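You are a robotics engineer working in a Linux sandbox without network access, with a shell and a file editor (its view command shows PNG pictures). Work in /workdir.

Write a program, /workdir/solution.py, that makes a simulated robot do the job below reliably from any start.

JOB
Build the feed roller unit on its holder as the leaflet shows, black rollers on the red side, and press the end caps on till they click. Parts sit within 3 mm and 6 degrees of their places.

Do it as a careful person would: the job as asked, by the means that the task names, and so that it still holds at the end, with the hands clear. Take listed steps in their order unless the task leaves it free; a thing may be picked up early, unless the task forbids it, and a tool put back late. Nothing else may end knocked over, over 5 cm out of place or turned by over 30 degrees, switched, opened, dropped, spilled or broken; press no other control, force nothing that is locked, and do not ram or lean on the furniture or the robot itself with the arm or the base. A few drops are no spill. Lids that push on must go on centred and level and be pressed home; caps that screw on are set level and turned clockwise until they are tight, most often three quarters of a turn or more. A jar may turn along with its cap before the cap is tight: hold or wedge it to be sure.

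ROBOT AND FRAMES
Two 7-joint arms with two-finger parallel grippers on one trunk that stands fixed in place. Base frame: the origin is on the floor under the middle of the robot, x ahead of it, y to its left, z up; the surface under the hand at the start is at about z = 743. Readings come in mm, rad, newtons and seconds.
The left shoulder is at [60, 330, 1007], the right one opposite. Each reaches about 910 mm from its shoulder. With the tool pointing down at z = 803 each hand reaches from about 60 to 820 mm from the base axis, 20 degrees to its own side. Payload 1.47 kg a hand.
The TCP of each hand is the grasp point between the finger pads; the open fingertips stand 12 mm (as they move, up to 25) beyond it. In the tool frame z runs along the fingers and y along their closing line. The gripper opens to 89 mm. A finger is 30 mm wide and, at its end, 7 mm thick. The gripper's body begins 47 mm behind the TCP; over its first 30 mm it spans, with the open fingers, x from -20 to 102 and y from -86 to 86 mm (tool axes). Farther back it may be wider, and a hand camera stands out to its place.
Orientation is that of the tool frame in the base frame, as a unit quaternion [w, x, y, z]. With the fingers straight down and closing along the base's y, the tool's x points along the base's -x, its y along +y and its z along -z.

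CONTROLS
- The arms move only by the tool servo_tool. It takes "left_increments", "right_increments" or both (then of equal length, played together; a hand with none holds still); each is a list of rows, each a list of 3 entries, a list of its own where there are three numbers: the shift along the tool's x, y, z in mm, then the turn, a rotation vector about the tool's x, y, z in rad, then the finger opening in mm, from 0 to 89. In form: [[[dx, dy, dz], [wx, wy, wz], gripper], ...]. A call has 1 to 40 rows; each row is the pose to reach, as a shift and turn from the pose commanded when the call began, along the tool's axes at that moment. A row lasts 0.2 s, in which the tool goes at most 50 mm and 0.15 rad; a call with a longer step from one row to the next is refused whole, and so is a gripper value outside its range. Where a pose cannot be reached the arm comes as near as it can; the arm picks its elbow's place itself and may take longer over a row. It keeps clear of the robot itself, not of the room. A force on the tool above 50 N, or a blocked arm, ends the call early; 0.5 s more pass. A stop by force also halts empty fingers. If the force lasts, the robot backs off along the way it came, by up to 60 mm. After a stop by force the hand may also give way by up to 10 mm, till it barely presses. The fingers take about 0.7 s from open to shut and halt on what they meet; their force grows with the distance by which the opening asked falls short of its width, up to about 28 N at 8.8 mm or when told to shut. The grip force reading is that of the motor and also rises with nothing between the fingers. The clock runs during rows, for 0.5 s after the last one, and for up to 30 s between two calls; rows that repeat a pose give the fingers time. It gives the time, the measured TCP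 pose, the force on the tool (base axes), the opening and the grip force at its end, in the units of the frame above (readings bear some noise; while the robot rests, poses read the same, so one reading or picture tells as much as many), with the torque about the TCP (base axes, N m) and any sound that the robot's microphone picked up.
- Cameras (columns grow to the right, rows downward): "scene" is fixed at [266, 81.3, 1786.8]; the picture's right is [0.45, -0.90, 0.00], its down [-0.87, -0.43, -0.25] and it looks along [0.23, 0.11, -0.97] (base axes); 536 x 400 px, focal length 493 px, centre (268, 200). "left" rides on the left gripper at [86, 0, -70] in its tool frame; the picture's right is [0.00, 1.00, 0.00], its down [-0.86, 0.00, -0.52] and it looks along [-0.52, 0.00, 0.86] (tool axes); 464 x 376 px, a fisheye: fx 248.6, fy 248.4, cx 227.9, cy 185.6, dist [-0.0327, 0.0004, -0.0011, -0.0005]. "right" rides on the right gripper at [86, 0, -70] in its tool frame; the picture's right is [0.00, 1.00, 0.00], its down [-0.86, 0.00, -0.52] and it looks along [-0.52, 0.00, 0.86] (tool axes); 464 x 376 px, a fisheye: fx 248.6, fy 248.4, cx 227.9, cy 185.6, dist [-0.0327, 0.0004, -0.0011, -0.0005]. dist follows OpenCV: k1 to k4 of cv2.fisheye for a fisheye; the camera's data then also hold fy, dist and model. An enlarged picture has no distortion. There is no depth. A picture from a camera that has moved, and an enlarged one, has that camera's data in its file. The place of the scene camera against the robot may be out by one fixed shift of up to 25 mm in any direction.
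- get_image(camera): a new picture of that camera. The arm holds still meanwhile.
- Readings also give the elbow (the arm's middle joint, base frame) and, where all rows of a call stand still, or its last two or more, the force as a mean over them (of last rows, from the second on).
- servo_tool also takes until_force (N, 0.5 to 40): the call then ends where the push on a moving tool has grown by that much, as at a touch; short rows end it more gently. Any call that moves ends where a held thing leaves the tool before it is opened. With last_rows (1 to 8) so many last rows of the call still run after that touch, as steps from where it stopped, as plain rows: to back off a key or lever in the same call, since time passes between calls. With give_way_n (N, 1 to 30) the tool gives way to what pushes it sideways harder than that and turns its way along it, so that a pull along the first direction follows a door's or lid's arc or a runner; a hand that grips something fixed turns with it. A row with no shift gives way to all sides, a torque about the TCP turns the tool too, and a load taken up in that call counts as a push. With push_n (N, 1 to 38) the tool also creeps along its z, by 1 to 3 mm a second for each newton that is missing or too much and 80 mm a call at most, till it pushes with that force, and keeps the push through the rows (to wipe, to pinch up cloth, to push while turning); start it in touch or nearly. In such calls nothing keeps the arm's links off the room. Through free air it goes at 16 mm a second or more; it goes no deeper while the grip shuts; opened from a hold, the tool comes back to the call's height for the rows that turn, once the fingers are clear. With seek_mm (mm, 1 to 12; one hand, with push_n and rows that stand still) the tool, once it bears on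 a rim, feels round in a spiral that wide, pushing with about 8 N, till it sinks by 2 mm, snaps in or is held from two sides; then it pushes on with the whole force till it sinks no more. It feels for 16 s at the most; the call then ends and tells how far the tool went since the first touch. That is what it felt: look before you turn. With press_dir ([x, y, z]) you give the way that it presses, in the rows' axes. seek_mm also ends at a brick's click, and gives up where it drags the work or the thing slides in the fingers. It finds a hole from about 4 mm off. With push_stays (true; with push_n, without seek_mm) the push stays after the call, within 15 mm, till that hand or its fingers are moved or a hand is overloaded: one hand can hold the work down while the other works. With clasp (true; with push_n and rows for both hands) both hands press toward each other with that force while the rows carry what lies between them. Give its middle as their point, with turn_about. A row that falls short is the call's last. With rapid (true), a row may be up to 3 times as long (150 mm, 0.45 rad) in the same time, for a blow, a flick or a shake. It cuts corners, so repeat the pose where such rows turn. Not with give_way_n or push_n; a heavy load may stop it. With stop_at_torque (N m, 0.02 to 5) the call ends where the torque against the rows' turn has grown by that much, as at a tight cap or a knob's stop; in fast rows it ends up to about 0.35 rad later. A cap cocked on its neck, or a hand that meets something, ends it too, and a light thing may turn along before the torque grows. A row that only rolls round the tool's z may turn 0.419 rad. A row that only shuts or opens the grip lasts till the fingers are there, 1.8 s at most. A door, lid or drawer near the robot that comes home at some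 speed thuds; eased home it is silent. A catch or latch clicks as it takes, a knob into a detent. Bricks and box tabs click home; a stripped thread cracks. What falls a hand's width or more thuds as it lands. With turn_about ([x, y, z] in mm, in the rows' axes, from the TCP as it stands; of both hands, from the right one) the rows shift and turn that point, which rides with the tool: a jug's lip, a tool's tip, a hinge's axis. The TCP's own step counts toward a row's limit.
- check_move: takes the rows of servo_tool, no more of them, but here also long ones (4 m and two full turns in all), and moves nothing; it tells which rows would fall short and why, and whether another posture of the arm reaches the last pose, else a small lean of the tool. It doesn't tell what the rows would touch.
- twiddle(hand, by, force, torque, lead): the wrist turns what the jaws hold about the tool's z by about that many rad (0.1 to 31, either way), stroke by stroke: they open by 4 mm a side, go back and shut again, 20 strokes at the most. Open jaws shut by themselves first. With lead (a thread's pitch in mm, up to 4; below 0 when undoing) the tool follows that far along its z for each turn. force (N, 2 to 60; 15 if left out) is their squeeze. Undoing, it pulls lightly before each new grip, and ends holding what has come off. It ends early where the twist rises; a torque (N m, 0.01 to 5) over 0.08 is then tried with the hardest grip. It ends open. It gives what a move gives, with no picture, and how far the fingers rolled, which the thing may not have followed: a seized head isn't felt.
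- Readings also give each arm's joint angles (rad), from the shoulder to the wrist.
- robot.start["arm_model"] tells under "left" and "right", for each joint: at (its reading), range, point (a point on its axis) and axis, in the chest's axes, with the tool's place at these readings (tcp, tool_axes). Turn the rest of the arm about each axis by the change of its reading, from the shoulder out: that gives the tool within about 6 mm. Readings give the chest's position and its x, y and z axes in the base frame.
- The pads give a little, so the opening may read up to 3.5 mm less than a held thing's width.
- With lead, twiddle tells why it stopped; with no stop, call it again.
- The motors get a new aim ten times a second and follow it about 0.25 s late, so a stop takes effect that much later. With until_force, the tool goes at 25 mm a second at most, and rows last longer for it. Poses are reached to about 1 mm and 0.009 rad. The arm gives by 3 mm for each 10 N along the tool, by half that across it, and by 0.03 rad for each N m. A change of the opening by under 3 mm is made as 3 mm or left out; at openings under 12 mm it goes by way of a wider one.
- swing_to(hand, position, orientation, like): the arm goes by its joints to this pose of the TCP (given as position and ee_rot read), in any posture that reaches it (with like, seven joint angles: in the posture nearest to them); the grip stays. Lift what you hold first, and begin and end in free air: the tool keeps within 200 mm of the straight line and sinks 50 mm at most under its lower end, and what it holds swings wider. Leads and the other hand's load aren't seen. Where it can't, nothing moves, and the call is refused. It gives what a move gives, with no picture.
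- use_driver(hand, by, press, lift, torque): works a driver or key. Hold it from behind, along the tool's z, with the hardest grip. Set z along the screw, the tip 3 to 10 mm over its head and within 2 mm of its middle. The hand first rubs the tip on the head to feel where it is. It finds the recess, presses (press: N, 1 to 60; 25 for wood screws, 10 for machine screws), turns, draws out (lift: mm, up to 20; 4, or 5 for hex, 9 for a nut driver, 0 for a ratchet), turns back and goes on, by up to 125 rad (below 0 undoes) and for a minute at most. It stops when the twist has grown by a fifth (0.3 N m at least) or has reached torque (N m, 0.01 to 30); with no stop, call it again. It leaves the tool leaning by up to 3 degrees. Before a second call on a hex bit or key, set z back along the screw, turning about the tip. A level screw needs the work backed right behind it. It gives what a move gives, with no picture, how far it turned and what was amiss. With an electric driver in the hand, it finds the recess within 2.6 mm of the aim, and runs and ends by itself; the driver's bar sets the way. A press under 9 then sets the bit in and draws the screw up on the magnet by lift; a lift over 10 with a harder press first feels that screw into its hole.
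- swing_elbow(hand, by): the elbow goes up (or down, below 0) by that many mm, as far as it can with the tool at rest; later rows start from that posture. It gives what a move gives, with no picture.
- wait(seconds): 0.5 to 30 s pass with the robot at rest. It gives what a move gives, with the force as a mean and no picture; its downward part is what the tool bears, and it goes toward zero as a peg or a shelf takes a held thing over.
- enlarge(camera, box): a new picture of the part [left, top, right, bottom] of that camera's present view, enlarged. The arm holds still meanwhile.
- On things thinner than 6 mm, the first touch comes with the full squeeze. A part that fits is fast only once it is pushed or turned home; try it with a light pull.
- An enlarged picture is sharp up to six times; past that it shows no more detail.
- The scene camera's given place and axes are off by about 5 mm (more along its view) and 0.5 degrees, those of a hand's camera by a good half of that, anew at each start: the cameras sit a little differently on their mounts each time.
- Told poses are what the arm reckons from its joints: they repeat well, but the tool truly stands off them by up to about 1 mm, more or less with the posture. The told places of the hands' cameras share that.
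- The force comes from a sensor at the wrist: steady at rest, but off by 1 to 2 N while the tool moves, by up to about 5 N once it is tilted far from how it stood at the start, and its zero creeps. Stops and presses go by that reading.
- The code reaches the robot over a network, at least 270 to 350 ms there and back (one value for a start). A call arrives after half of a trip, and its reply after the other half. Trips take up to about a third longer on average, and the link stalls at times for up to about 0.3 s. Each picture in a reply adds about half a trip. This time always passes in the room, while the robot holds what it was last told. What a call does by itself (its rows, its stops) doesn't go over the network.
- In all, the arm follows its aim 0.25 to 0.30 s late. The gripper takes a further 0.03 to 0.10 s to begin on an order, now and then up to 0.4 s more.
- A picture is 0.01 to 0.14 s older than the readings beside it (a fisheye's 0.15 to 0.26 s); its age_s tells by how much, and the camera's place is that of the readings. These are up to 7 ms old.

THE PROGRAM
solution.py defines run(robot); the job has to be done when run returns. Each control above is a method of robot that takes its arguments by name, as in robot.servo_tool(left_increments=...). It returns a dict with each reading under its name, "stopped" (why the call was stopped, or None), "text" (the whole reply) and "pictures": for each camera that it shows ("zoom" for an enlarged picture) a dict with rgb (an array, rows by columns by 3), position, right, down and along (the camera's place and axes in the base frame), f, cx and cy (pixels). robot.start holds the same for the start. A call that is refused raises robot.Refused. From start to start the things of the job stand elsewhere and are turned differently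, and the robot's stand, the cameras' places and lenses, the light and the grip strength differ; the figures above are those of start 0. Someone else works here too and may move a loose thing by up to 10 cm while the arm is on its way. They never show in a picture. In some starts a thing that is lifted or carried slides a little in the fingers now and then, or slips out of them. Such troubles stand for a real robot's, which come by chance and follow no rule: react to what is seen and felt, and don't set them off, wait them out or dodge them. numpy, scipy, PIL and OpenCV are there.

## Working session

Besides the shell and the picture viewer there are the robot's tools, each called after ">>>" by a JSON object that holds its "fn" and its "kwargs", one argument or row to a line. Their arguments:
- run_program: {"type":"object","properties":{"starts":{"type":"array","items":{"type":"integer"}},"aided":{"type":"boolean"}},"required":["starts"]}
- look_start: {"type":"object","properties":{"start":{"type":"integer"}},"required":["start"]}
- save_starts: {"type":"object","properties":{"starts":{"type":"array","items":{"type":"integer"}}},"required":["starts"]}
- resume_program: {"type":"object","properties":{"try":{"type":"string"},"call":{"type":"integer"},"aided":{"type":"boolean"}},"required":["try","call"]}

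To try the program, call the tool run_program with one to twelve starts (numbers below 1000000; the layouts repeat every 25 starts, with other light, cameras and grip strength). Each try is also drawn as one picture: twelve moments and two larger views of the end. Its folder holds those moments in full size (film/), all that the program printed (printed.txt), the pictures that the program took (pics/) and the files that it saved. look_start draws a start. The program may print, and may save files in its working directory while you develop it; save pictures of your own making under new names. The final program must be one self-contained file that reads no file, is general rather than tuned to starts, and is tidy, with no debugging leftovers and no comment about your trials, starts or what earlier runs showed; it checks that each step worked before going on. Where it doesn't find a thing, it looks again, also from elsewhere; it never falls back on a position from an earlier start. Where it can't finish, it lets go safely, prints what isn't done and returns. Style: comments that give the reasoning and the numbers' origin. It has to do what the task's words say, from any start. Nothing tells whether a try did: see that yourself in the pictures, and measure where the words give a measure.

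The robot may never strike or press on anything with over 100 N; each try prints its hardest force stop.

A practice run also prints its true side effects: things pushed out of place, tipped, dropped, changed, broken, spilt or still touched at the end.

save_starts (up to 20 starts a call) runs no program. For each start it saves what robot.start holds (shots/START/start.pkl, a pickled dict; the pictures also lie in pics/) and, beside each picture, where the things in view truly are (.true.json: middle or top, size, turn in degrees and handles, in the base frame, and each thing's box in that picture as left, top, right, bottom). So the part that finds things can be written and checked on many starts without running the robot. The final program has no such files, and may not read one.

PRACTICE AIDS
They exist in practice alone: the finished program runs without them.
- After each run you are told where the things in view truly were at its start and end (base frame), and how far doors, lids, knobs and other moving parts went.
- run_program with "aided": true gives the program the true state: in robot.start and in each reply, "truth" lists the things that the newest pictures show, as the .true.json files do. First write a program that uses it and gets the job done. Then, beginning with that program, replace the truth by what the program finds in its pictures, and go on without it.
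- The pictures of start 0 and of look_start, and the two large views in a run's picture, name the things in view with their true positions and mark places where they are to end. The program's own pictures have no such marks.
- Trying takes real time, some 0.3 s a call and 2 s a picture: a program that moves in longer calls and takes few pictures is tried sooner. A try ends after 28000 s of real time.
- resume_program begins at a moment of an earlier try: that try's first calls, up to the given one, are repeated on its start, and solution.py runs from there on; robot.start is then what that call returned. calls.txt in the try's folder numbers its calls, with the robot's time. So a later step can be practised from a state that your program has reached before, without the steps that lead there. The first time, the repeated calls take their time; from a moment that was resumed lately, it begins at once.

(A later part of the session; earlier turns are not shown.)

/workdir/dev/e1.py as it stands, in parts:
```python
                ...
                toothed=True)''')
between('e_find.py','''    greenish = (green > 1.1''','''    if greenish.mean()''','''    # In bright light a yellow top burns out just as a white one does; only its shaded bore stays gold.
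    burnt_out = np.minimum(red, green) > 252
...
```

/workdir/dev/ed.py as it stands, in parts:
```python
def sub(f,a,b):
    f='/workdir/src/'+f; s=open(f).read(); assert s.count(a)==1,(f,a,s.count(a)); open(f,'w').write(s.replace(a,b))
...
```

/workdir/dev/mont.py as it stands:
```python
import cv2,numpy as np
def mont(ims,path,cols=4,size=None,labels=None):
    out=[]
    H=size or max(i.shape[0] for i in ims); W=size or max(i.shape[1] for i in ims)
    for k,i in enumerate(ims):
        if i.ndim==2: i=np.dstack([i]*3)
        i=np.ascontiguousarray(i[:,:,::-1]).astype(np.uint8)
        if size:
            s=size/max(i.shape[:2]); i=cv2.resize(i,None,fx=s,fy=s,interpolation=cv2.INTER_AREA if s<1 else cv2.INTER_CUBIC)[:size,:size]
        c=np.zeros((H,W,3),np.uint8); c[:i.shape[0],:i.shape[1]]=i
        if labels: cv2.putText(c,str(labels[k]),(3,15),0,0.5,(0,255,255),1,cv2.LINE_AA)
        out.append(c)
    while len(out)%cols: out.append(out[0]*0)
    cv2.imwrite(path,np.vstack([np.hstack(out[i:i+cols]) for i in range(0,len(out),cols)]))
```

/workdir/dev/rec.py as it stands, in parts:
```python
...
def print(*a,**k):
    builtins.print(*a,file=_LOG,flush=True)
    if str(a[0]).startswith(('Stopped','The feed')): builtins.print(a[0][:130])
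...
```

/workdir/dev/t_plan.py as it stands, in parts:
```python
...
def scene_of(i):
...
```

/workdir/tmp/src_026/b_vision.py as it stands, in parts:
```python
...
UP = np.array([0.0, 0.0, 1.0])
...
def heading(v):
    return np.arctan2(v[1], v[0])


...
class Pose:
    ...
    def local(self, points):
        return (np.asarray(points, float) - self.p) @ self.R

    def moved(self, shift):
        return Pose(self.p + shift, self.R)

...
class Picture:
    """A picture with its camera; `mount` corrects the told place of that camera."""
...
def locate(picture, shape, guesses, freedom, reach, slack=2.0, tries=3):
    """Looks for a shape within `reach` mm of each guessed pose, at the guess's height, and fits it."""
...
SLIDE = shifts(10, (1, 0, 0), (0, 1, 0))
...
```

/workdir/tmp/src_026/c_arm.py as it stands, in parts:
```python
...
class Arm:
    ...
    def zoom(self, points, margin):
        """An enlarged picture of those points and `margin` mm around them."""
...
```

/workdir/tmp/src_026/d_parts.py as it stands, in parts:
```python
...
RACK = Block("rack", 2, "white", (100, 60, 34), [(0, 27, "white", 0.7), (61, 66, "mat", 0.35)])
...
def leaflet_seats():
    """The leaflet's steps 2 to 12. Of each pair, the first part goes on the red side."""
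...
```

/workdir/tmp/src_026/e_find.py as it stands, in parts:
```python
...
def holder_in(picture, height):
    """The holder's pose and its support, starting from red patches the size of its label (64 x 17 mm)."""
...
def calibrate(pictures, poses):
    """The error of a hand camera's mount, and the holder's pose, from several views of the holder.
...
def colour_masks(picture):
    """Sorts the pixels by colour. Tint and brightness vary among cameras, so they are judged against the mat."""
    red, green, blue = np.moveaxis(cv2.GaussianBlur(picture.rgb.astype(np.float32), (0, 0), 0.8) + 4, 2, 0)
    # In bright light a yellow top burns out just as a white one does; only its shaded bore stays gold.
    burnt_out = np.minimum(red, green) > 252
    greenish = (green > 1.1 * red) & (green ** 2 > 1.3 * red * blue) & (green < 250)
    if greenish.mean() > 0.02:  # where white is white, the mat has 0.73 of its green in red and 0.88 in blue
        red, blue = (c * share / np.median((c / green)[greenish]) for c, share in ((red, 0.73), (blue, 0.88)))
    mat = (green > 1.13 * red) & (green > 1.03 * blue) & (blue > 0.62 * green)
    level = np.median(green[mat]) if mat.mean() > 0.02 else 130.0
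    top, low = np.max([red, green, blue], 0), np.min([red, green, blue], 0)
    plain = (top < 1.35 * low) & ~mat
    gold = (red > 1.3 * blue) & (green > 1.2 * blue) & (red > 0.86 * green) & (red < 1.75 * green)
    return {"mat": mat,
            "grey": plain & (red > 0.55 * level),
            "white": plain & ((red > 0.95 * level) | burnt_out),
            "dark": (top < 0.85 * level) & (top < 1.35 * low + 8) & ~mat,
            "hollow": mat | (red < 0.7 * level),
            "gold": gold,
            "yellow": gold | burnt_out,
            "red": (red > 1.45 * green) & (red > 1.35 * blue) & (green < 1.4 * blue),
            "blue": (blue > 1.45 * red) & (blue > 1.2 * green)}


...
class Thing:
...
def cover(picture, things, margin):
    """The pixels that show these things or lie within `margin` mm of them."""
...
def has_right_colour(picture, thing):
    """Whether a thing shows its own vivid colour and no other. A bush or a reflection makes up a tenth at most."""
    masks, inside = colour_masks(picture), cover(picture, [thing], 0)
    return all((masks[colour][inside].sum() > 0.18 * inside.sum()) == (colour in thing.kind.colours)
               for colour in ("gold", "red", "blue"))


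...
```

View /workdir/tmp/q.png

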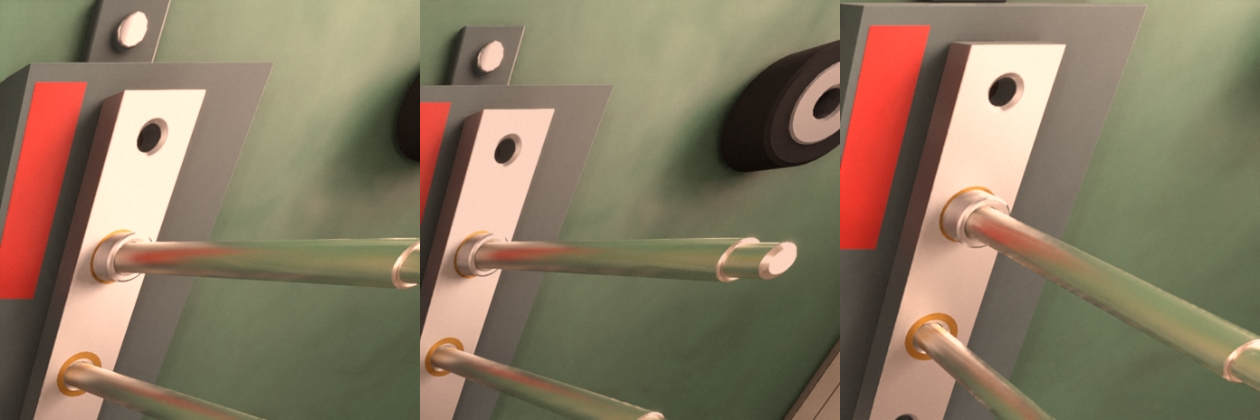

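```bash
cd /workdir/dev && cat load.py | head -30; cat t_seat.py | head -40; cat ../runs/026_start94/pics/215_zoom.json
```

```text
import os; os.environ["OPENBLAS_NUM_THREADS"]="1"
import glob,sys,pickle,json
sys.path.insert(0,'/workdir/dev')
from mont import mont
for _f in sorted(glob.glob('/workdir/src/*.py')): exec(compile(open(_f).read(),_f,'exec'))
np.set_printoptions(precision=2,suppress=True,linewidth=170)
def overlay(pic,items,edges=False,k=1):
    im=cv2.resize(pic.rgb,None,fx=k,fy=k,interpolation=cv2.INTER_CUBIC)
    if edges:
        for x,y in (pic.edges[0]+.5)*k-.5: im[int(np.clip(round(y),0,im.shape[0]-1)),int(np.clip(round(x),0,im.shape[1]-1))]=(0,255,255)
    for shape,pose in items:
        o=shape(pose.local(pic.eye.p)); px,n=pic.draw(o,pose); _,g=pic.pair(px,n,1.2)
        for (x,y),gg in zip((px+.5)*k-.5,g): cv2.circle(im,(int(round(x)),int(round(y))),1,(0,255,0) if gg else (255,0,255),-1)
    return im
def loadrun(name):
    d=f'/workdir/runs/{name}'
    L=pickle.load(open(d+'/log.pkl','rb'))
    files=sorted([f for f in glob.glob(d+'/pics/*.png') if '/000_' not in f],key=lambda f:int(f.split('/')[-1].split('_')[0]))
    assert len(files)>=len(L['rec']),(len(files),len(L['rec']))
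    for r,f in zip(L['rec'],files[len(files)-len(L['rec']):]): r['file']=f; r['arms']=L['arms']
    return L
def pic(r):
    a=r['arms'].get(r['hand'])
    return Picture(dict(r['pic'],rgb=cv2.imread(r['file'])[:,:,::-1].copy()),Pose(a[0],a[1]) if a else None)
def holder_of(r):
    a=r['arms'][r['hand']]; return Pose(a[2],a[3])
def toolpose(r):
    h=r['hand']; return Pose(r['read'][h+'_position'],Rotation.from_quat(np.roll(r['read'][h+'_ee_rot'],-1)).as_matrix())
def shown(r,k=1):
    im=cv2.imread(r['file'])[:,:,::-1].copy()
from load import *
from multiprocessing import Pool
seats=leaflet_seats()
def thr(kind):
    def f(eye):
        o=kind.top_shape(eye); t=unit(eye[:2])
        return o if kind.is_rod else o[(o[:,:2]@t>0)|(np.abs(o[:,0]*t[1]-o[:,1]*t[0])>4.5)]
    return f
def one(d):
    out=[]; done=set()
    for r in loadrun(d)['rec']:
        if not r['tag'].startswith('inspect') or r['tag'] in done: continue
        done.add(r['tag'])
        i=[k for k,s in enumerate(seats) if 'inspect '+s.name[5:]==r['tag']][0]; P=pic(r); H=holder_of(r)
        for j in range(i,min(i+3,len(seats))):
            s=seats[j]; home=s.pose(H); k=s.kind
            if j>i and (s.z>seats[i].z+seats[i].kind.height+1 or not P.inside(P.draw(k.top_shape(home.local(P.eye.p)),home)[0]).mean()>0.9): continue
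            g=[home.moved(h*UP) for h in np.arange(0,30,3)]
            res=[]
            for sh in (thr(k),):
                pose,sup=locate(P,sh,g,SLIDE,2.5,slack=2.5)
                ray = pose([0, 0, k.height]) - P.eye.p
                top = P.eye.p + ray * ((home.p - P.eye.p)[:2] @ ray[:2]) / (ray[:2] @ ray[:2])
                h=top[2]-k.height-home.p[2]; m=colour_masks(P); res+=[sup*(h>-4),h,np.any([m[c] for c in k.colours],0)[cover(P,[Thing(k,pose)],0)].mean(),h]
            out.append((s.name.split(' on ')[0],j==i,*res))
    return out
ds=[d.split('/')[-1] for d in sorted(glob.glob('/workdir/runs/01[47]*'))]
with Pool(2) as p: O=sum(p.map(one,ds),[])
for n in dict.fromkeys(o[0] for o in O):
    for t in (True,False):
        v=np.array([o[2:] for o in O if o[0]==n and o[1]==t])
        if len(v): print(n[:24].ljust(24),'there ' if t else 'absent',len(v),np.percentile(v[:,0],[0,50,100]),np.percentile(v[:,2],[0,50,100]),'h',np.percentile(v[:,1],[0,100]),np.percentile(v[:,3],[0,100]))
{"position": [511.8, -226.4, 1014.3], "right": [0.9799, -0.1996, -0.0054], "down": [-0.1682, -0.84, 0.5157], "along": [-0.1074, -0.5044, -0.8567], "f": 641.3, "cx": -312.4, "cy": 667.7, "age_s": 0.245}
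```

```bash
cd /workdir/dev && cat > q.py <<'E'
from load import *
d='/workdir/runs/026_start94'
def P(f,m=None): return Picture(dict(json.load(open(f[:-3]+'json')),rgb=cv2.imread(f)[:,:,::-1].copy()),m)
Z=sorted(glob.glob(d+'/pics/*zoom.png'))
cal={}
for side,fs in (('right',Z[:6]),('left',Z[6:12])):
    v=[(P(f),holder_in(P(f),758)[0]) for f in fs]; cal[side]=calibrate(*zip(*v)); print(side,cal[side][1].p,cal[side][2])
s=leaflet_seats()[3]; k=s.kind; ims=[]
for f in ('215','220'):
    for side in cal:
        m,H,_=cal[side]; p=P(f'{d}/pics/{f}_zoom.png',m); home=s.pose(H)
        pose,sup=locate(p,k.seated_shape,[home.moved(h*UP) for h in np.arange(0,30,3)],SLIDE,2.5,slack=2.5)
        M=colour_masks(p); ins=cover(p,[Thing(k,pose)],0)
        print(f,side,round(sup,2),home.local(pose.p),{c:round(M[c][ins].mean(),2) for c in M})
    im=p.rgb.copy(); im[M['gold']]=(255,255,0); im[M['red']]=(255,0,255); im[M['mat']]=(0,120,0); ims.append(im)
    r,g,b=np.moveaxis(p.rgb.astype(float)+4,2,0); gr=(g>1.1*r)&(g**2>1.3*r*b); print(gr.mean(),np.median((r/g)[gr]),np.median((b/g)[gr]))
cv2.imwrite('/workdir/tmp/q.png',np.hstack(ims)[:,:,::-1])
E
python3 q.py
```

```text
right [ 645.68 -274.79  758.34] 0.19199933128902588
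left [ 645.84 -274.65  758.74] 0.21406405389709407
215 right 0.7 [-1.02 -0.85  0.  ] {'mat': np.float64(0.0), 'grey': np.float64(0.15), 'white': np.float64(0.15), 'dark': np.float64(0.0), 'hollow': np.float64(0.0), 'gold': np.float64(0.41), 'yellow': np.float64(0.41), 'red': np.float64(0.13), 'blue': np.float64(0.0)}
215 left 0.66 [-1.57 -0.83  3.  ] {'mat': np.float64(0.0), 'grey': np.float64(0.16), 'white': np.float64(0.16), 'dark': np.float64(0.0), 'hollow': np.float64(0.0), 'gold': np.float64(0.41), 'yellow': np.float64(0.41), 'red': np.float64(0.14), 'blue': np.float64(0.0)}
0.016888376932223545 0.9021739130434783 0.7368421052631579
220 right 0.74 [-0.86 -0.59  0.  ] {'mat': np.float64(0.0), 'grey': np.float64(0.13), 'white': np.float64(0.13), 'dark': np.float64(0.0), 'hollow': np.float64(0.0), 'gold': np.float64(0.34), 'yellow': np.float64(0.34), 'red': np.float64(0.16), 'blue': np.float64(0.0)}
220 left 0.68 [-0.85 -2.48  0.  ] {'mat': np.float64(0.0), 'grey': np.float64(0.13), 'white': np.float64(0.13), 'dark': np.float64(0.0), 'hollow': np.float64(0.0), 'gold': np.float64(0.34), 'yellow': np.float64(0.34), 'red': np.float64(0.16), 'blue': np.float64(0.0)}
0.017821975326991677 0.9038461538461539 0.7431192660550459
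```

View /workdir/tmp/q.png

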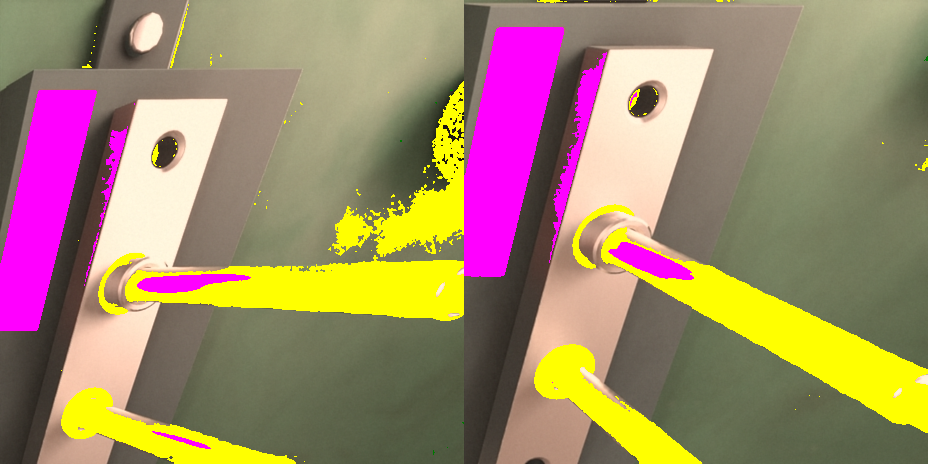

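```bash
cd /workdir/dev; cat > q.py <<'E'
from load import *
from multiprocessing import Pool
def one(d):
    out=[]
    F=sorted(glob.glob(d+'/pics/*zoom.png'))
    for f in F[::3]:
        b,g,r=np.moveaxis(cv2.GaussianBlur(cv2.imread(f),(0,0),0.8)[::3,::3].astype(float)+4,2,0)
        old=(g>1.1*r)&(g**2>1.3*r*b)&(g<250)
        new=(g>0.9*r)&(b>0.55*g)&(g**2>1.22*r*b)&(g<250)
        if new.mean()>0.02: out.append((old.mean(),new.mean(),np.median((r/g)[new]),np.median((b/g)[new]),np.median((g*g/r/b)[new])))
    return d.split('/')[-1],np.array(out)
ds=sorted(glob.glob('/workdir/runs/01[479]*')+glob.glob('/workdir/runs/02[0126]*'))
with Pool(2) as p: R=p.map(one,ds)
R.sort(key=lambda x:-np.percentile(x[1][:,2],85))
for n,o in R[:8]+R[-4:]:
    print(n,len(o),'old<2%%: %.2f'%(o[:,0]<0.02).mean(),'old<half: %.2f'%(o[:,0]<0.5*o[:,1]).mean(),'r/g',np.percentile(o[:,2],[5,50,95]),'b/g',np.percentile(o[:,3],[5,50,95]),'gm',np.percentile(o[:,4],[5,50,95]))
A=np.vstack([o for _,o in R]); print(len(R),np.percentile(A[:,2:],[0.2,2,50,98,99.8],axis=0))
E
python3 q.py; cat t_det.py
```

```text
026_start94 105 old<2%: 0.02 old<half: 0.61 r/g [0.84 0.91 0.95] b/g [0.74 0.75 0.81] gm [1.37 1.46 1.5 ]
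022_start104 93 old<2%: 0.00 old<half: 0.00 r/g [0.78 0.8  0.83] b/g [0.81 0.82 0.84] gm [1.46 1.53 1.57]
019_start63 85 old<2%: 0.00 old<half: 0.00 r/g [0.77 0.8  0.84] b/g [0.81 0.83 0.86] gm [1.44 1.51 1.57]
014_start29 55 old<2%: 0.00 old<half: 0.00 r/g [0.78 0.81 0.82] b/g [0.8  0.8  0.82] gm [1.5  1.54 1.58]
020_start74 79 old<2%: 0.00 old<half: 0.00 r/g [0.78 0.8  0.83] b/g [0.8  0.82 0.84] gm [1.47 1.53 1.57]
021_start86 58 old<2%: 0.00 old<half: 0.00 r/g [0.75 0.76 0.84] b/g [0.82 0.87 0.89] gm [1.41 1.51 1.55]
026_start98 70 old<2%: 0.00 old<half: 0.00 r/g [0.77 0.79 0.82] b/g [0.82 0.84 0.85] gm [1.44 1.52 1.56]
026_start91 54 old<2%: 0.00 old<half: 0.00 r/g [0.78 0.79 0.82] b/g [0.82 0.83 0.86] gm [1.45 1.52 1.57]
026_start88 55 old<2%: 0.00 old<half: 0.00 r/g [0.7  0.71 0.75] b/g [0.86 0.9  0.91] gm [1.49 1.57 1.6 ]
022_start108 330 old<2%: 0.00 old<half: 0.00 r/g [0.71 0.72 0.74] b/g [0.94 0.96 0.97] gm [1.4  1.46 1.49]
014_start47 64 old<2%: 0.00 old<half: 0.00 r/g [0.69 0.71 0.74] b/g [0.89 0.9  0.92] gm [1.49 1.57 1.6 ]
019_start69 84 old<2%: 0.00 old<half: 0.00 r/g [0.68 0.69 0.72] b/g [0.89 0.9  0.91] gm [1.55 1.6  1.64]
70 [[0.68 0.74 1.35]
 [0.7  0.8  1.4 ]
 [0.75 0.87 1.52]
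 [0.85 0.96 1.64]
 [0.94 0.98 1.68]]
from load import *
for d in sorted(sum([glob.glob('/workdir/runs/'+a+'*') for a in sys.argv[1:]],[])):
    R=loadrun(d.split('/')[-1])['rec']; i0=[i for i,r in enumerate(R) if i>2 and r['name']!='zoom'][0]; i0-=4*(d.split('/')[-1]>'017'); R=R[i0:i0+30]
    S=Scene(); S.holder=H=Pose(*R[0]['arms']['left'][2:]); S.table=H.p[2]-26; S.fixed=[Thing(HOLDER,H.moved(-26*UP))]
    n=0
    for r in R:
        if r['name']=='zoom':
            p=pic(r)
            for t in detect(p,ON_THE_MAT,p.on_plane(p.size/2,S.table*UP),140):
                if S.is_ours(t,p): S.note(t); n+=1
    L=find_leaflet([pic(r) for r in R if r['name']!='zoom'],H); S.fixed.append(Thing(LEAFLET,L))
    S.loose=[t for t in S.loose if S.is_ours(t,None)]
    print(d.split('/')[-1],n,H.local(L.p)[:2].round(),[(k.name,[(H.local(t.pose.p)[:2].round().tolist(),round(float(t.support),2)) for t in S.stock(k)]) for k in ON_THE_MAT if len(S.stock(k))!=k.count],flush=True)
```

>>> {"fn": "save_starts", "kwargs": {
  "starts": [200,201,202,203,204,205,206,207,208,209,210,211,212,213,214,215,216,217,218,219]
}}

```text
shots/200: start.pkl, pics/000_scene.true.json, pics/000_right.true.json, pics/000_left.true.json
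shots/201: start.pkl, pics/000_scene.true.json, pics/000_right.true.json, pics/000_left.true.json
shots/202: start.pkl, pics/000_scene.true.json, pics/000_right.true.json, pics/000_left.true.json
shots/203: start.pkl, pics/000_scene.true.json, pics/000_right.true.json, pics/000_left.true.json
shots/204: start.pkl, pics/000_scene.true.json, pics/000_right.true.json, pics/000_left.true.json
shots/205: start.pkl, pics/000_scene.true.json, pics/000_right.true.json, pics/000_left.true.json
shots/206: start.pkl, pics/000_scene.true.json, pics/000_right.true.json, pics/000_left.true.json
shots/207: start.pkl, pics/000_scene.true.json, pics/000_right.true.json, pics/000_left.true.json
shots/208: start.pkl, pics/000_scene.true.json, pics/000_right.true.json, pics/000_left.true.json
shots/209: start.pkl, pics/000_scene.true.json, pics/000_right.true.json, pics/000_left.true.json
shots/210: start.pkl, pics/000_scene.true.json, pics/000_right.true.json, pics/000_left.true.json
shots/211: start.pkl, pics/000_scene.true.json, pics/000_right.true.json, pics/000_left.true.json
shots/212: start.pkl, pics/000_scene.true.json, pics/000_right.true.json, pics/000_left.true.json
shots/213: start.pkl, pics/000_scene.true.json, pics/000_right.true.json, pics/000_left.true.json
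shots/214: start.pkl, pics/000_scene.true.json, pics/000_right.true.json, pics/000_left.true.json
shots/215: start.pkl, pics/000_scene.true.json, pics/000_right.true.json, pics/000_left.true.json
shots/216: start.pkl, pics/000_scene.true.json, pics/000_right.true.json, pics/000_left.true.json
shots/217: start.pkl, pics/000_scene.true.json, pics/000_right.true.json, pics/000_left.true.json
shots/218: start.pkl, pics/000_scene.true.json, pics/000_right.true.json, pics/000_left.true.json
shots/219: start.pkl, pics/000_scene.true.json, pics/000_right.true.json, pics/000_left.true.json
```

```bash
ls /workdir/shots/200/pics
```

```text
000_left.json
000_left.png
000_left.true.json
000_right.json
000_right.png
000_right.true.json
000_scene.json
000_scene.png
000_scene.true.json
```

>>> {"fn": "save_starts", "kwargs": {
  "starts": [220,221,222,223,224,225,226,227,228,229,230,231,232,233,234,235,236,237,238,239]
}}

```text
shots/220: start.pkl, pics/000_scene.true.json, pics/000_right.true.json, pics/000_left.true.json
shots/221: start.pkl, pics/000_scene.true.json, pics/000_right.true.json, pics/000_left.true.json
shots/222: start.pkl, pics/000_scene.true.json, pics/000_right.true.json, pics/000_left.true.json
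shots/223: start.pkl, pics/000_scene.true.json, pics/000_right.true.json, pics/000_left.true.json
shots/224: start.pkl, pics/000_scene.true.json, pics/000_right.true.json, pics/000_left.true.json
shots/225: start.pkl, pics/000_scene.true.json, pics/000_right.true.json, pics/000_left.true.json
shots/226: start.pkl, pics/000_scene.true.json, pics/000_right.true.json, pics/000_left.true.json
shots/227: start.pkl, pics/000_scene.true.json, pics/000_right.true.json, pics/000_left.true.json
shots/228: start.pkl, pics/000_scene.true.json, pics/000_right.true.json, pics/000_left.true.json
shots/229: start.pkl, pics/000_scene.true.json, pics/000_right.true.json, pics/000_left.true.json
shots/230: start.pkl, pics/000_scene.true.json, pics/000_right.true.json, pics/000_left.true.json
shots/231: start.pkl, pics/000_scene.true.json, pics/000_right.true.json, pics/000_left.true.json
shots/232: start.pkl, pics/000_scene.true.json, pics/000_right.true.json, pics/000_left.true.json
shots/233: start.pkl, pics/000_scene.true.json, pics/000_right.true.json, pics/000_left.true.json
shots/234: start.pkl, pics/000_scene.true.json, pics/000_right.true.json, pics/000_left.true.json
shots/235: start.pkl, pics/000_scene.true.json, pics/000_right.true.json, pics/000_left.true.json
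shots/236: start.pkl, pics/000_scene.true.json, pics/000_right.true.json, pics/000_left.true.json
shots/237: start.pkl, pics/000_scene.true.json, pics/000_right.true.json, pics/000_left.true.json
shots/238: start.pkl, pics/000_scene.true.json, pics/000_right.true.json, pics/000_left.true.json
shots/239: start.pkl, pics/000_scene.true.json, pics/000_right.true.json, pics/000_left.true.json
```

>>> {"fn": "save_starts", "kwargs": {
  "starts": [240,241,242,243,244,245,246,247,248,249,250,251,252,253,254,255,256,257,258,259]
}}

```text
shots/240: start.pkl, pics/000_scene.true.json, pics/000_right.true.json, pics/000_left.true.json
shots/241: start.pkl, pics/000_scene.true.json, pics/000_right.true.json, pics/000_left.true.json
shots/242: start.pkl, pics/000_scene.true.json, pics/000_right.true.json, pics/000_left.true.json
shots/243: start.pkl, pics/000_scene.true.json, pics/000_right.true.json, pics/000_left.true.json
shots/244: start.pkl, pics/000_scene.true.json, pics/000_right.true.json, pics/000_left.true.json
shots/245: start.pkl, pics/000_scene.true.json, pics/000_right.true.json, pics/000_left.true.json
shots/246: start.pkl, pics/000_scene.true.json, pics/000_right.true.json, pics/000_left.true.json
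shots/247: start.pkl, pics/000_scene.true.json, pics/000_right.true.json, pics/000_left.true.json
shots/248: start.pkl, pics/000_scene.true.json, pics/000_right.true.json, pics/000_left.true.json
shots/249: start.pkl, pics/000_scene.true.json, pics/000_right.true.json, pics/000_left.true.json
shots/250: start.pkl, pics/000_scene.true.json, pics/000_right.true.json, pics/000_left.true.json
shots/251: start.pkl, pics/000_scene.true.json, pics/000_right.true.json, pics/000_left.true.json
shots/252: start.pkl, pics/000_scene.true.json, pics/000_right.true.json, pics/000_left.true.json
shots/253: start.pkl, pics/000_scene.true.json, pics/000_right.true.json, pics/000_left.true.json
shots/254: start.pkl, pics/000_scene.true.json, pics/000_right.true.json, pics/000_left.true.json
shots/255: start.pkl, pics/000_scene.true.json, pics/000_right.true.json, pics/000_left.true.json
shots/256: start.pkl, pics/000_scene.true.json, pics/000_right.true.json, pics/000_left.true.json
shots/257: start.pkl, pics/000_scene.true.json, pics/000_right.true.json, pics/000_left.true.json
shots/258: start.pkl, pics/000_scene.true.json, pics/000_right.true.json, pics/000_left.true.json
shots/259: start.pkl, pics/000_scene.true.json, pics/000_right.true.json, pics/000_left.true.json
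```

>>> {"fn": "save_starts", "kwargs": {
  "starts": [260,261,262,263,264,265,266,267,268,269,270,271,272,273,274,275,276,277,278,279]
}}

```text
shots/260: start.pkl, pics/000_scene.true.json, pics/000_right.true.json, pics/000_left.true.json
shots/261: start.pkl, pics/000_scene.true.json, pics/000_right.true.json, pics/000_left.true.json
shots/262: start.pkl, pics/000_scene.true.json, pics/000_right.true.json, pics/000_left.true.json
shots/263: start.pkl, pics/000_scene.true.json, pics/000_right.true.json, pics/000_left.true.json
shots/264: start.pkl, pics/000_scene.true.json, pics/000_right.true.json, pics/000_left.true.json
shots/265: start.pkl, pics/000_scene.true.json, pics/000_right.true.json, pics/000_left.true.json
shots/266: start.pkl, pics/000_scene.true.json, pics/000_right.true.json, pics/000_left.true.json
shots/267: start.pkl, pics/000_scene.true.json, pics/000_right.true.json, pics/000_left.true.json
shots/268: start.pkl, pics/000_scene.true.json, pics/000_right.true.json, pics/000_left.true.json
shots/269: start.pkl, pics/000_scene.true.json, pics/000_right.true.json, pics/000_left.true.json
shots/270: start.pkl, pics/000_scene.true.json, pics/000_right.true.json, pics/000_left.true.json
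shots/271: start.pkl, pics/000_scene.true.json, pics/000_right.true.json, pics/000_left.true.json
shots/272: start.pkl, pics/000_scene.true.json, pics/000_right.true.json, pics/000_left.true.json
shots/273: start.pkl, pics/000_scene.true.json, pics/000_right.true.json, pics/000_left.true.json
shots/274: start.pkl, pics/000_scene.true.json, pics/000_right.true.json, pics/000_left.true.json
shots/275: start.pkl, pics/000_scene.true.json, pics/000_right.true.json, pics/000_left.true.json
shots/276: start.pkl, pics/000_scene.true.json, pics/000_right.true.json, pics/000_left.true.json
shots/277: start.pkl, pics/000_scene.true.json, pics/000_right.true.json, pics/000_left.true.json
shots/278: start.pkl, pics/000_scene.true.json, pics/000_right.true.json, pics/000_left.true.json
shots/279: start.pkl, pics/000_scene.true.json, pics/000_right.true.json, pics/000_left.true.json
```

>>> {"fn": "save_starts", "kwargs": {
  "starts": [280,281,282,283,284,285,286,287,288,289,290,291,292,293,294,295,296,297,298,299]
}}

```text
shots/280: start.pkl, pics/000_scene.true.json, pics/000_right.true.json, pics/000_left.true.json
shots/281: start.pkl, pics/000_scene.true.json, pics/000_right.true.json, pics/000_left.true.json
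shots/282: start.pkl, pics/000_scene.true.json, pics/000_right.true.json, pics/000_left.true.json
shots/283: start.pkl, pics/000_scene.true.json, pics/000_right.true.json, pics/000_left.true.json
shots/284: start.pkl, pics/000_scene.true.json, pics/000_right.true.json, pics/000_left.true.json
shots/285: start.pkl, pics/000_scene.true.json, pics/000_right.true.json, pics/000_left.true.json
shots/286: start.pkl, pics/000_scene.true.json, pics/000_right.true.json, pics/000_left.true.json
shots/287: start.pkl, pics/000_scene.true.json, pics/000_right.true.json, pics/000_left.true.json
shots/288: start.pkl, pics/000_scene.true.json, pics/000_right.true.json, pics/000_left.true.json
shots/289: start.pkl, pics/000_scene.true.json, pics/000_right.true.json, pics/000_left.true.json
shots/290: start.pkl, pics/000_scene.true.json, pics/000_right.true.json, pics/000_left.true.json
shots/291: start.pkl, pics/000_scene.true.json, pics/000_right.true.json, pics/000_left.true.json
shots/292: start.pkl, pics/000_scene.true.json, pics/000_right.true.json, pics/000_left.true.json
shots/293: start.pkl, pics/000_scene.true.json, pics/000_right.true.json, pics/000_left.true.json
shots/294: start.pkl, pics/000_scene.true.json, pics/000_right.true.json, pics/000_left.true.json
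shots/295: start.pkl, pics/000_scene.true.json, pics/000_right.true.json, pics/000_left.true.json
shots/296: start.pkl, pics/000_scene.true.json, pics/000_right.true.json, pics/000_left.true.json
shots/297: start.pkl, pics/000_scene.true.json, pics/000_right.true.json, pics/000_left.true.json
shots/298: start.pkl, pics/000_scene.true.json, pics/000_right.true.json, pics/000_left.true.json
shots/299: start.pkl, pics/000_scene.true.json, pics/000_right.true.json, pics/000_left.true.json
```

```bash
cd /workdir/dev; cat > t_cast.py <<'E'
from load import *
R=[]
for d in glob.glob('/workdir/shots/*'):
    for c in ('left','right'):
        im=cv2.imread(f'{d}/pics/000_{c}.png')
        b,g,r=np.moveaxis(cv2.GaussianBlur(im,(0,0),0.8).astype(float)+4,2,0)
        new=(g>0.85*r)&(b>0.55*g)&(g**2>1.25*r*b)&(g<250)&(g>40)
        noise=np.median(np.abs(im.astype(float)-cv2.GaussianBlur(im.astype(float),(0,0),1))[new]) if new.any() else 0
        if new.mean()>0.02: R.append((int(d.split('/')[-1]),c=='right',new.mean(),np.median((r/g)[new]),np.median((b/g)[new]),np.median((g*g/r/b)[new]),np.median(g[new]),noise))
R=np.array(R); print(len(R))
for j,n in ((3,'r/g'),(4,'b/g'),(5,'gm'),(6,'level'),(7,'noise')):
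    o=np.argsort(R[:,j]); print(n,np.percentile(R[:,j],[5,50,95]),[(int(R[i,0]),'lr'[int(R[i,1])],round(float(R[i,j]),2)) for i in list(o[:4])+list(o[-6:])])
E
python3 t_cast.py
```

```text
250
r/g [0.7  0.75 0.8 ] [(230, 'l', 0.62), (13, 'r', 0.65), (224, 'l', 0.68), (213, 'l', 0.68), (208, 'l', 0.8), (241, 'l', 0.8), (264, 'l', 0.81), (281, 'l', 0.81), (228, 'r', 0.81), (241, 'r', 0.83)]
b/g [0.82 0.86 0.93] [(231, 'l', 0.79), (218, 'l', 0.79), (12, 'r', 0.8), (231, 'r', 0.81), (211, 'l', 0.94), (256, 'l', 0.96), (256, 'r', 0.96), (5, 'r', 0.96), (230, 'l', 0.97), (13, 'r', 0.97)]
gm [1.47 1.55 1.63] [(241, 'r', 1.45), (207, 'l', 1.45), (11, 'l', 1.45), (234, 'r', 1.46), (262, 'l', 1.65), (218, 'l', 1.65), (230, 'l', 1.66), (231, 'l', 1.66), (292, 'l', 1.66), (250, 'l', 1.66)]
level [107.45 134.   180.1 ] [(282, 'r', 84.0), (1, 'r', 96.0), (209, 'r', 100.0), (292, 'l', 102.0), (11, 'l', 196.0), (233, 'l', 196.0), (263, 'l', 198.0), (269, 'l', 201.0), (279, 'l', 202.0), (208, 'l', 210.0)]
noise [0.48 0.72 1.3 ] [(258, 'l', 0.43), (21, 'r', 0.43), (14, 'r', 0.43), (282, 'r', 0.44), (261, 'l', 1.4), (267, 'l', 1.4), (269, 'r', 1.4), (262, 'r', 1.4), (270, 'r', 1.41), (4, 'r', 1.44)]
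```

```bash
cd /workdir/dev && cat > q.py <<'E'
from load import *
d='/workdir/runs/026_start94'
F=sorted(glob.glob(d+'/pics/*.png'))
for f in F[:5]+F[5:45:4]+F[45::25]:
    b,g,r=np.moveaxis(cv2.GaussianBlur(cv2.imread(f),(0,0),0.8).astype(float)+4,2,0)
    new=(g>0.85*r)&(b>0.55*g)&(g**2>1.25*r*b)&(g<250)&(g>40)
    print(f.split('/')[-1],np.array([new.mean(),np.median((r/g)[new]),np.median((b/g)[new]),np.median(g[new])]))
T=[cv2.resize(cv2.imread(f),(330,300)) for f in F[:3]+[F[7],F[13],F[18],F[21],F[33]]]
cv2.imwrite('/workdir/tmp/q.png',np.vstack([np.hstack(T[:4]),np.hstack(T[4:])]))
E
python3 q.py
```

```text
000_left.png [  0.26   0.84   0.82 168.  ]
000_right.png [  0.45   0.92   0.74 118.  ]
000_scene.png [  0.23   0.83   0.85 108.  ]
001_left.png [  0.25   0.84   0.82 195.  ]
002_right.png [  0.45   0.92   0.74 112.  ]
010_zoom.png [  0.7    0.9    0.75 120.  ]
024_zoom.png [  0.73   0.9    0.75 118.  ]
037_zoom.png [  0.72   0.83   0.81 181.  ]
048_zoom.png [  0.83   0.83   0.81 196.  ]
052_left.png [  0.25   0.81   0.8  158.  ]
060_zoom.png [  0.41   0.92   0.75 206.  ]
066_zoom.png [  0.56   0.91   0.76 162.  ]
075_zoom.png [  0.71   0.9    0.75 140.  ]
081_zoom.png [ 0.93  0.92  0.74 99.  ]
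085_right.png [  0.41   0.91   0.74 111.  ]
091_zoom.png [  0.79   0.93   0.75 105.  ]
180_zoom.png [  0.57   0.91   0.75 135.  ]
235_zoom.png [ 0.77  0.93  0.73 84.  ]
270_zoom.png [ 0.58  0.93  0.74 95.  ]
301_zoom.png [  0.81   0.91   0.75 155.  ]
333_zoom.png [  0.55   0.92   0.76 168.  ]
369_zoom.png [  0.73   0.91   0.74 105.  ]
400_zoom.png [  0.3    0.84   0.82 235.  ]
467_zoom.png [  0.34   0.9    0.74 108.  ]
555_zoom.png [  0.65   0.91   0.76 138.  ]
655_zoom.png [  0.66   0.92   0.75 185.  ]
756_zoom.png [  0.95   0.92   0.75 211.  ]
```

View /workdir/tmp/q.png

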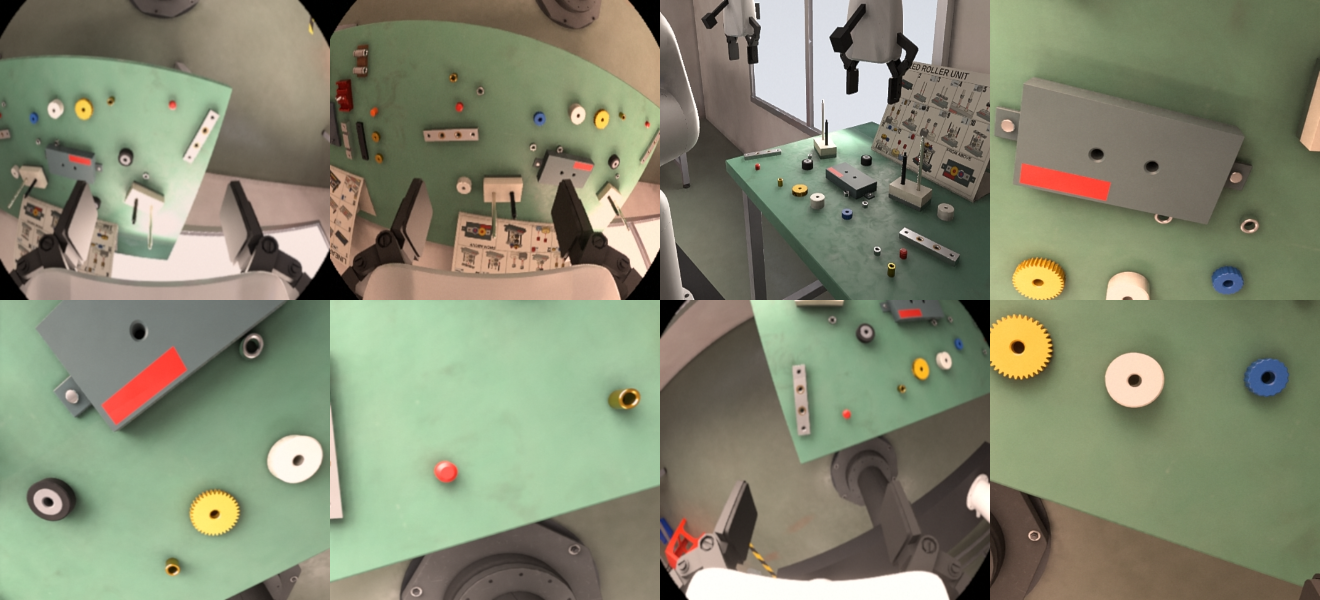

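```bash
cd /workdir && grep -c UNSEEN runs/0{19,20,22}*/log.txt | grep -v ':0'; grep -h UNSEEN runs/0{17,19,20,22}*/log.txt | sort | uniq -c; cd dev && (python3 t_det.py 019 > ../tmp/det_old.txt & python3 t_det.py 022 > ../tmp/det_old2.txt; wait) && python3 - <<'E'
from ed import *
sub('e_find.py','greenish = (green > 1.1 * red) & (green ** 2 > 1.3 * red * blue) & (green < 250)','greenish = (green > red) & (blue > 0.6 * green) & (green ** 2 > 1.3 * red * blue) & (green < 250)')
E
(python3 t_det.py 019 > ../tmp/det_new.txt & python3 t_det.py 022 > ../tmp/det_new2.txt; wait); cat ../tmp/det_old.txt ../tmp/det_old2.txt > ../tmp/a; cat ../tmp/det_new.txt ../tmp/det_new2.txt > ../tmp/b; diff ../tmp/a ../tmp/b | cut -c1-250; wc -l ../tmp/a
```

```text
runs/022_start121/log.txt:1
      1 UNSEEN step 9: pillar on the red side True
22 ../tmp/a
```

```bash
cd /workdir/dev && sed 's/^for d in sorted(sum/G=np.array(eval(sys.argv.pop(1))); _p=pic\ndef pic(r):\n    p=_p(r); p.rgb=np.where(p.rgb>=254,255,np.clip(p.rgb*G,0,255)).astype(np.uint8); return p\nfor d in sorted(sum/' t_det.py > t_det_cast.py && (python3 t_det_cast.py "(1.12,0.92,0.80)" 019 > ../tmp/a & python3 t_det_cast.py "(0.86,1.0,1.14)" 019 > ../tmp/b; wait); for f in det_new.txt a b; do echo == $f; sed -E 's/\(\[[-0-9., ]+\], ([0-9.]+)\)/\1/g' ../tmp/$f | cut -c1-170; done
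cat > q.py <<'E'
from load import *
d='/workdir/runs/026_start94'
def P(f,m=None): return Picture(dict(json.load(open(f[:-3]+'json')),rgb=cv2.imread(f)[:,:,::-1].copy()),m)
Z=sorted(glob.glob(d+'/pics/*zoom.png'))
m,H,_=calibrate(*zip(*[(P(f),holder_in(P(f),758)[0]) for f in Z[:6]]))
for f in ('215','220'):
  for s in leaflet_seats()[3:5]:
        k=s.kind; p=P(f'{d}/pics/{f}_zoom.png',m); home=s.pose(H)
        pose,sup=locate(p,k.seated_shape,[home.moved(h*UP) for h in np.arange(0,30,3)],SLIDE,2.5,slack=2.5)
        M=colour_masks(p); ins=cover(p,[Thing(k,pose)],0)
        print(f,s.name,round(sup,2),has_right_colour(p,Thing(k,pose)),{c:float(round(M[c][ins].mean(),2)) for c in ('gold','red')})
E
python3 q.py
```

```text
== det_new.txt
019_start60 59 [  35. -200.] []
019_start62 49 [  60. -214.] []
019_start63 54 [-110. -186.] []
019_start64 61 [  18. -227.] []
019_start65 55 [ -76. -223.] []
019_start66 58 [   4. -207.] []
019_start67 52 [  15. -208.] []
019_start68 65 [ 104. -188.] []
019_start69 64 [ -65. -216.] []
019_start70 60 [  21. -212.] []
019_start71 63 [ -22. -179.] []
019_start72 52 [ -96. -198.] []
== a
019_start60 46 [  35. -200.] [('short steel spacer', [0.71, 0.65, 0.64, 0.59, 0.5]), ('black roller', [])]
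019_start62 50 [  60. -214.] []
019_start63 51 [-110. -186.] []
019_start64 62 [  18. -227.] []
019_start65 55 [ -76. -223.] []
019_start66 57 [   4. -207.] []
019_start67 48 [  15. -208.] [('white roller', [0.49]), ('rack', [0.54])]
019_start68 57 [ 104. -188.] [('white roller', [0.7])]
019_start69 64 [ -62. -216.] []
019_start70 64 [  21. -212.] [('white roller', [0.74, 0.65, 0.48, 0.44, 0.41])]
019_start71 64 [ -22. -179.] []
019_start72 52 [ -96. -198.] []
== b
019_start60 65 [  35. -200.] [('white roller', [0.63, 0.55, 0.42, 0.42, 0.4, 0.38])]
019_start62 50 [  60. -214.] []
019_start63 58 [-110. -186.] [('white roller', [0.69, 0.66, 0.43, 0.43])]
019_start64 62 [  18. -227.] []
019_start65 54 [ -76. -223.] []
019_start66 59 [   4. -207.] []
019_start67 52 [  15. -208.] []
019_start68 64 [ 104. -188.] []
019_start69 62 [ -62. -216.] []
019_start70 58 [  21. -212.] []
019_start71 63 [ -22. -179.] []
019_start72 55 [ -96. -198.] [('white roller', [0.7, 0.69, 0.44, 0.42])]
215 step 4: short steel spacer on the red side 0.7 True {'gold': 0.03, 'red': 0.05}
215 step 4: short steel spacer on the plain side 0.32 False {'gold': 0.36, 'red': 0.0}
220 step 4: short steel spacer on the red side 0.74 True {'gold': 0.02, 'red': 0.05}
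220 step 4: short steel spacer on the plain side 0.34 False {'gold': 0.33, 'red': 0.0}
```

```bash
cd /workdir/dev; cat t_plan2.py; cat > q.py <<'E'
from t_plan import *
for i in range(25):
    S,arms=scene_of(i); H=S.holder
    L=np.array([H.local(t.pose.p)[:2] for t in S.loose if t.kind is not RACK and not t.kind.is_rod]); B=np.array([t.pose.p[:2] for t in S.loose if t.kind is not RACK])
    far=[min(np.linalg.norm(t.pose.p[:2]-a.shoulder[:2]) for a in arms) for t in S.loose if t.kind is not RACK]
    print(i,H.p[:2].round(),round(np.degrees(heading(H.R[:,0]))),'local x',L[:,0].min().round(),L[:,0].max().round(),'y',L[:,1].min().round(),L[:,1].max().round(),'base x',B[:,0].min(),B[:,0].max(),'far',round(max(far)),'r',np.linalg.norm(B,axis=1).max().round(),'racks',[H.local(t.pose.p)[:2].round().tolist() for t in S.loose if t.kind is RACK])
E
python3 q.py
```

```text
from t_plan import *
for i in range(25):
    S,arms=scene_of(i)
    for t in S.loose:
        if t.kind is RACK: continue
        ob=S.obstacles(t)
        ok=[(a.side[0],round(np.degrees(l))) for l in LEANS for a in arms if np.isfinite(S.at_mat(a,Hold(t.kind,l),t.pose,ob).cost)]
        if not ok or ok[0][1]>=35:
            print(i,t.kind.name,t.pose.p,S.holder.local(t.pose.p).round(),[round(np.linalg.norm((t.pose.p-a.shoulder)[:2])) for a in arms],ok[:2],
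               [round(max(a.slack(s) for a in arms for s in Hold(t.kind,l).stances(t.pose))) for l in np.radians([0,20,42,50,60])])
0 [556.  92.] 96 local x -302.0 334.0 y -159.0 218.0 base x 330.0 717.0 far 705 r 721.0 racks [[161.0, 12.0], [-201.0, -74.0]]
1 [580.  63.] 99 local x -292.0 337.0 y -152.0 165.0 base x 399.0 724.0 far 711 r 771.0 racks [[217.0, 32.0], [-196.0, -45.0]]
2 [681. -95.] 86 local x -312.0 266.0 y -89.0 233.0 base x 435.0 811.0 far 813 r 853.0 racks [[98.0, -121.0], [-145.0, -34.0]]
3 [599.  99.] 99 local x -317.0 356.0 y -183.0 223.0 base x 365.0 789.0 far 787 r 795.0 racks [[240.0, -66.0], [-197.0, -46.0]]
4 [ 664. -192.] 75 local x -325.0 274.0 y -110.0 156.0 base x 457.0 820.0 far 817 r 821.0 racks [[82.0, -90.0], [-196.0, -92.0]]
5 [ 619. -108.] 85 local x -319.0 237.0 y -161.0 172.0 base x 438.0 782.0 far 760 r 831.0 racks [[243.0, -74.0], [-221.0, -83.0]]
6 [627. 138.] 103 local x -289.0 293.0 y -202.0 165.0 base x 482.0 843.0 far 823 r 883.0 racks [[192.0, -124.0], [-190.0, -69.0]]
7 [649.  62.] 98 local x -215.0 302.0 y -119.0 203.0 base x 406.0 768.0 far 754 r 783.0 racks [[141.0, -118.0], [-227.0, -37.0]]
8 [ 583. -160.] 79 local x -285.0 304.0 y -127.0 167.0 base x 372.0 726.0 far 739 r 748.0 racks [[208.0, -102.0], [-213.0, -85.0]]
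9 [562. -84.] 85 local x -308.0 243.0 y -141.0 187.0 base x 364.0 686.0 far 693 r 740.0 racks [[144.0, 48.0], [-200.0, -64.0]]
10 [634. -45.] 85 local x -364.0 349.0 y -48.0 200.0 base x 435.0 726.0 far 699 r 762.0 racks [[149.0, -66.0], [-174.0, -88.0]]
11 [ 659. -150.] 75 local x -314.0 313.0 y -141.0 171.0 base x 486.0 799.0 far 759 r 817.0 racks [[204.0, -8.0], [-197.0, -34.0]]
12 [631.  -2.] 94 local x -293.0 230.0 y -176.0 234.0 base x 389.0 808.0 far 814 r 808.0 racks [[173.0, -57.0], [-204.0, 28.0]]
13 [ 570. -100.] 88 local x -243.0 324.0 y -103.0 228.0 base x 337.0 683.0 far 687 r 730.0 racks [[204.0, -90.0], [-174.0, -110.0]]
14 [582.  -9.] 90 local x -320.0 249.0 y -175.0 197.0 base x 385.0 758.0 far 719 r 795.0 racks [[243.0, -88.0], [-200.0, 14.0]]
15 [672. -47.] 87 local x -247.0 315.0 y -119.0 198.0 base x 468.0 790.0 far 774 r 802.0 racks [[202.0, -41.0], [-202.0, -92.0]]
16 [ 566. -113.] 82 local x -247.0 333.0 y -149.0 146.0 base x 399.0 715.0 far 667 r 743.0 racks [[120.0, -68.0], [-214.0, -58.0]]
17 [642.  68.] 104 local x -351.0 321.0 y -63.0 226.0 base x 387.0 771.0 far 744 r 791.0 racks [[188.0, -83.0], [-195.0, -80.0]]
18 [623.  24.] 104 local x -327.0 314.0 y -118.0 204.0 base x 384.0 760.0 far 760 r 761.0 racks [[157.0, -104.0], [-143.0, -44.0]]
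19 [ 645. -273.] 79 local x -317.0 330.0 y -128.0 180.0 base x 460.0 785.0 far 759 r 886.0 racks [[225.0, -62.0], [-164.0, -84.0]]
20 [613. -38.] 94 local x -239.0 266.0 y -126.0 229.0 base x 378.0 747.0 far 713 r 760.0 racks [[218.0, -124.0], [-209.0, -67.0]]
21 [483.  59.] 93 local x -296.0 324.0 y -253.0 216.0 base x 258.0 722.0 far 662 r 802.0 racks [[214.0, -55.0], [-109.0, -89.0]]
22 [620. -21.] 84 local x -307.0 254.0 y -127.0 240.0 base x 408.0 771.0 far 739 r 795.0 racks [[164.0, -41.0], [-237.0, -68.0]]
23 [620.  60.] 100 local x -404.0 219.0 y -123.0 213.0 base x 379.0 778.0 far 765 r 786.0 racks [[235.0, -5.0], [-175.0, -129.0]]
24 [688.  -1.] 95 local x -297.0 316.0 y -102.0 232.0 base x 458.0 793.0 far 792 r 794.0 racks [[234.0, 16.0], [-143.0, 34.0]]
```

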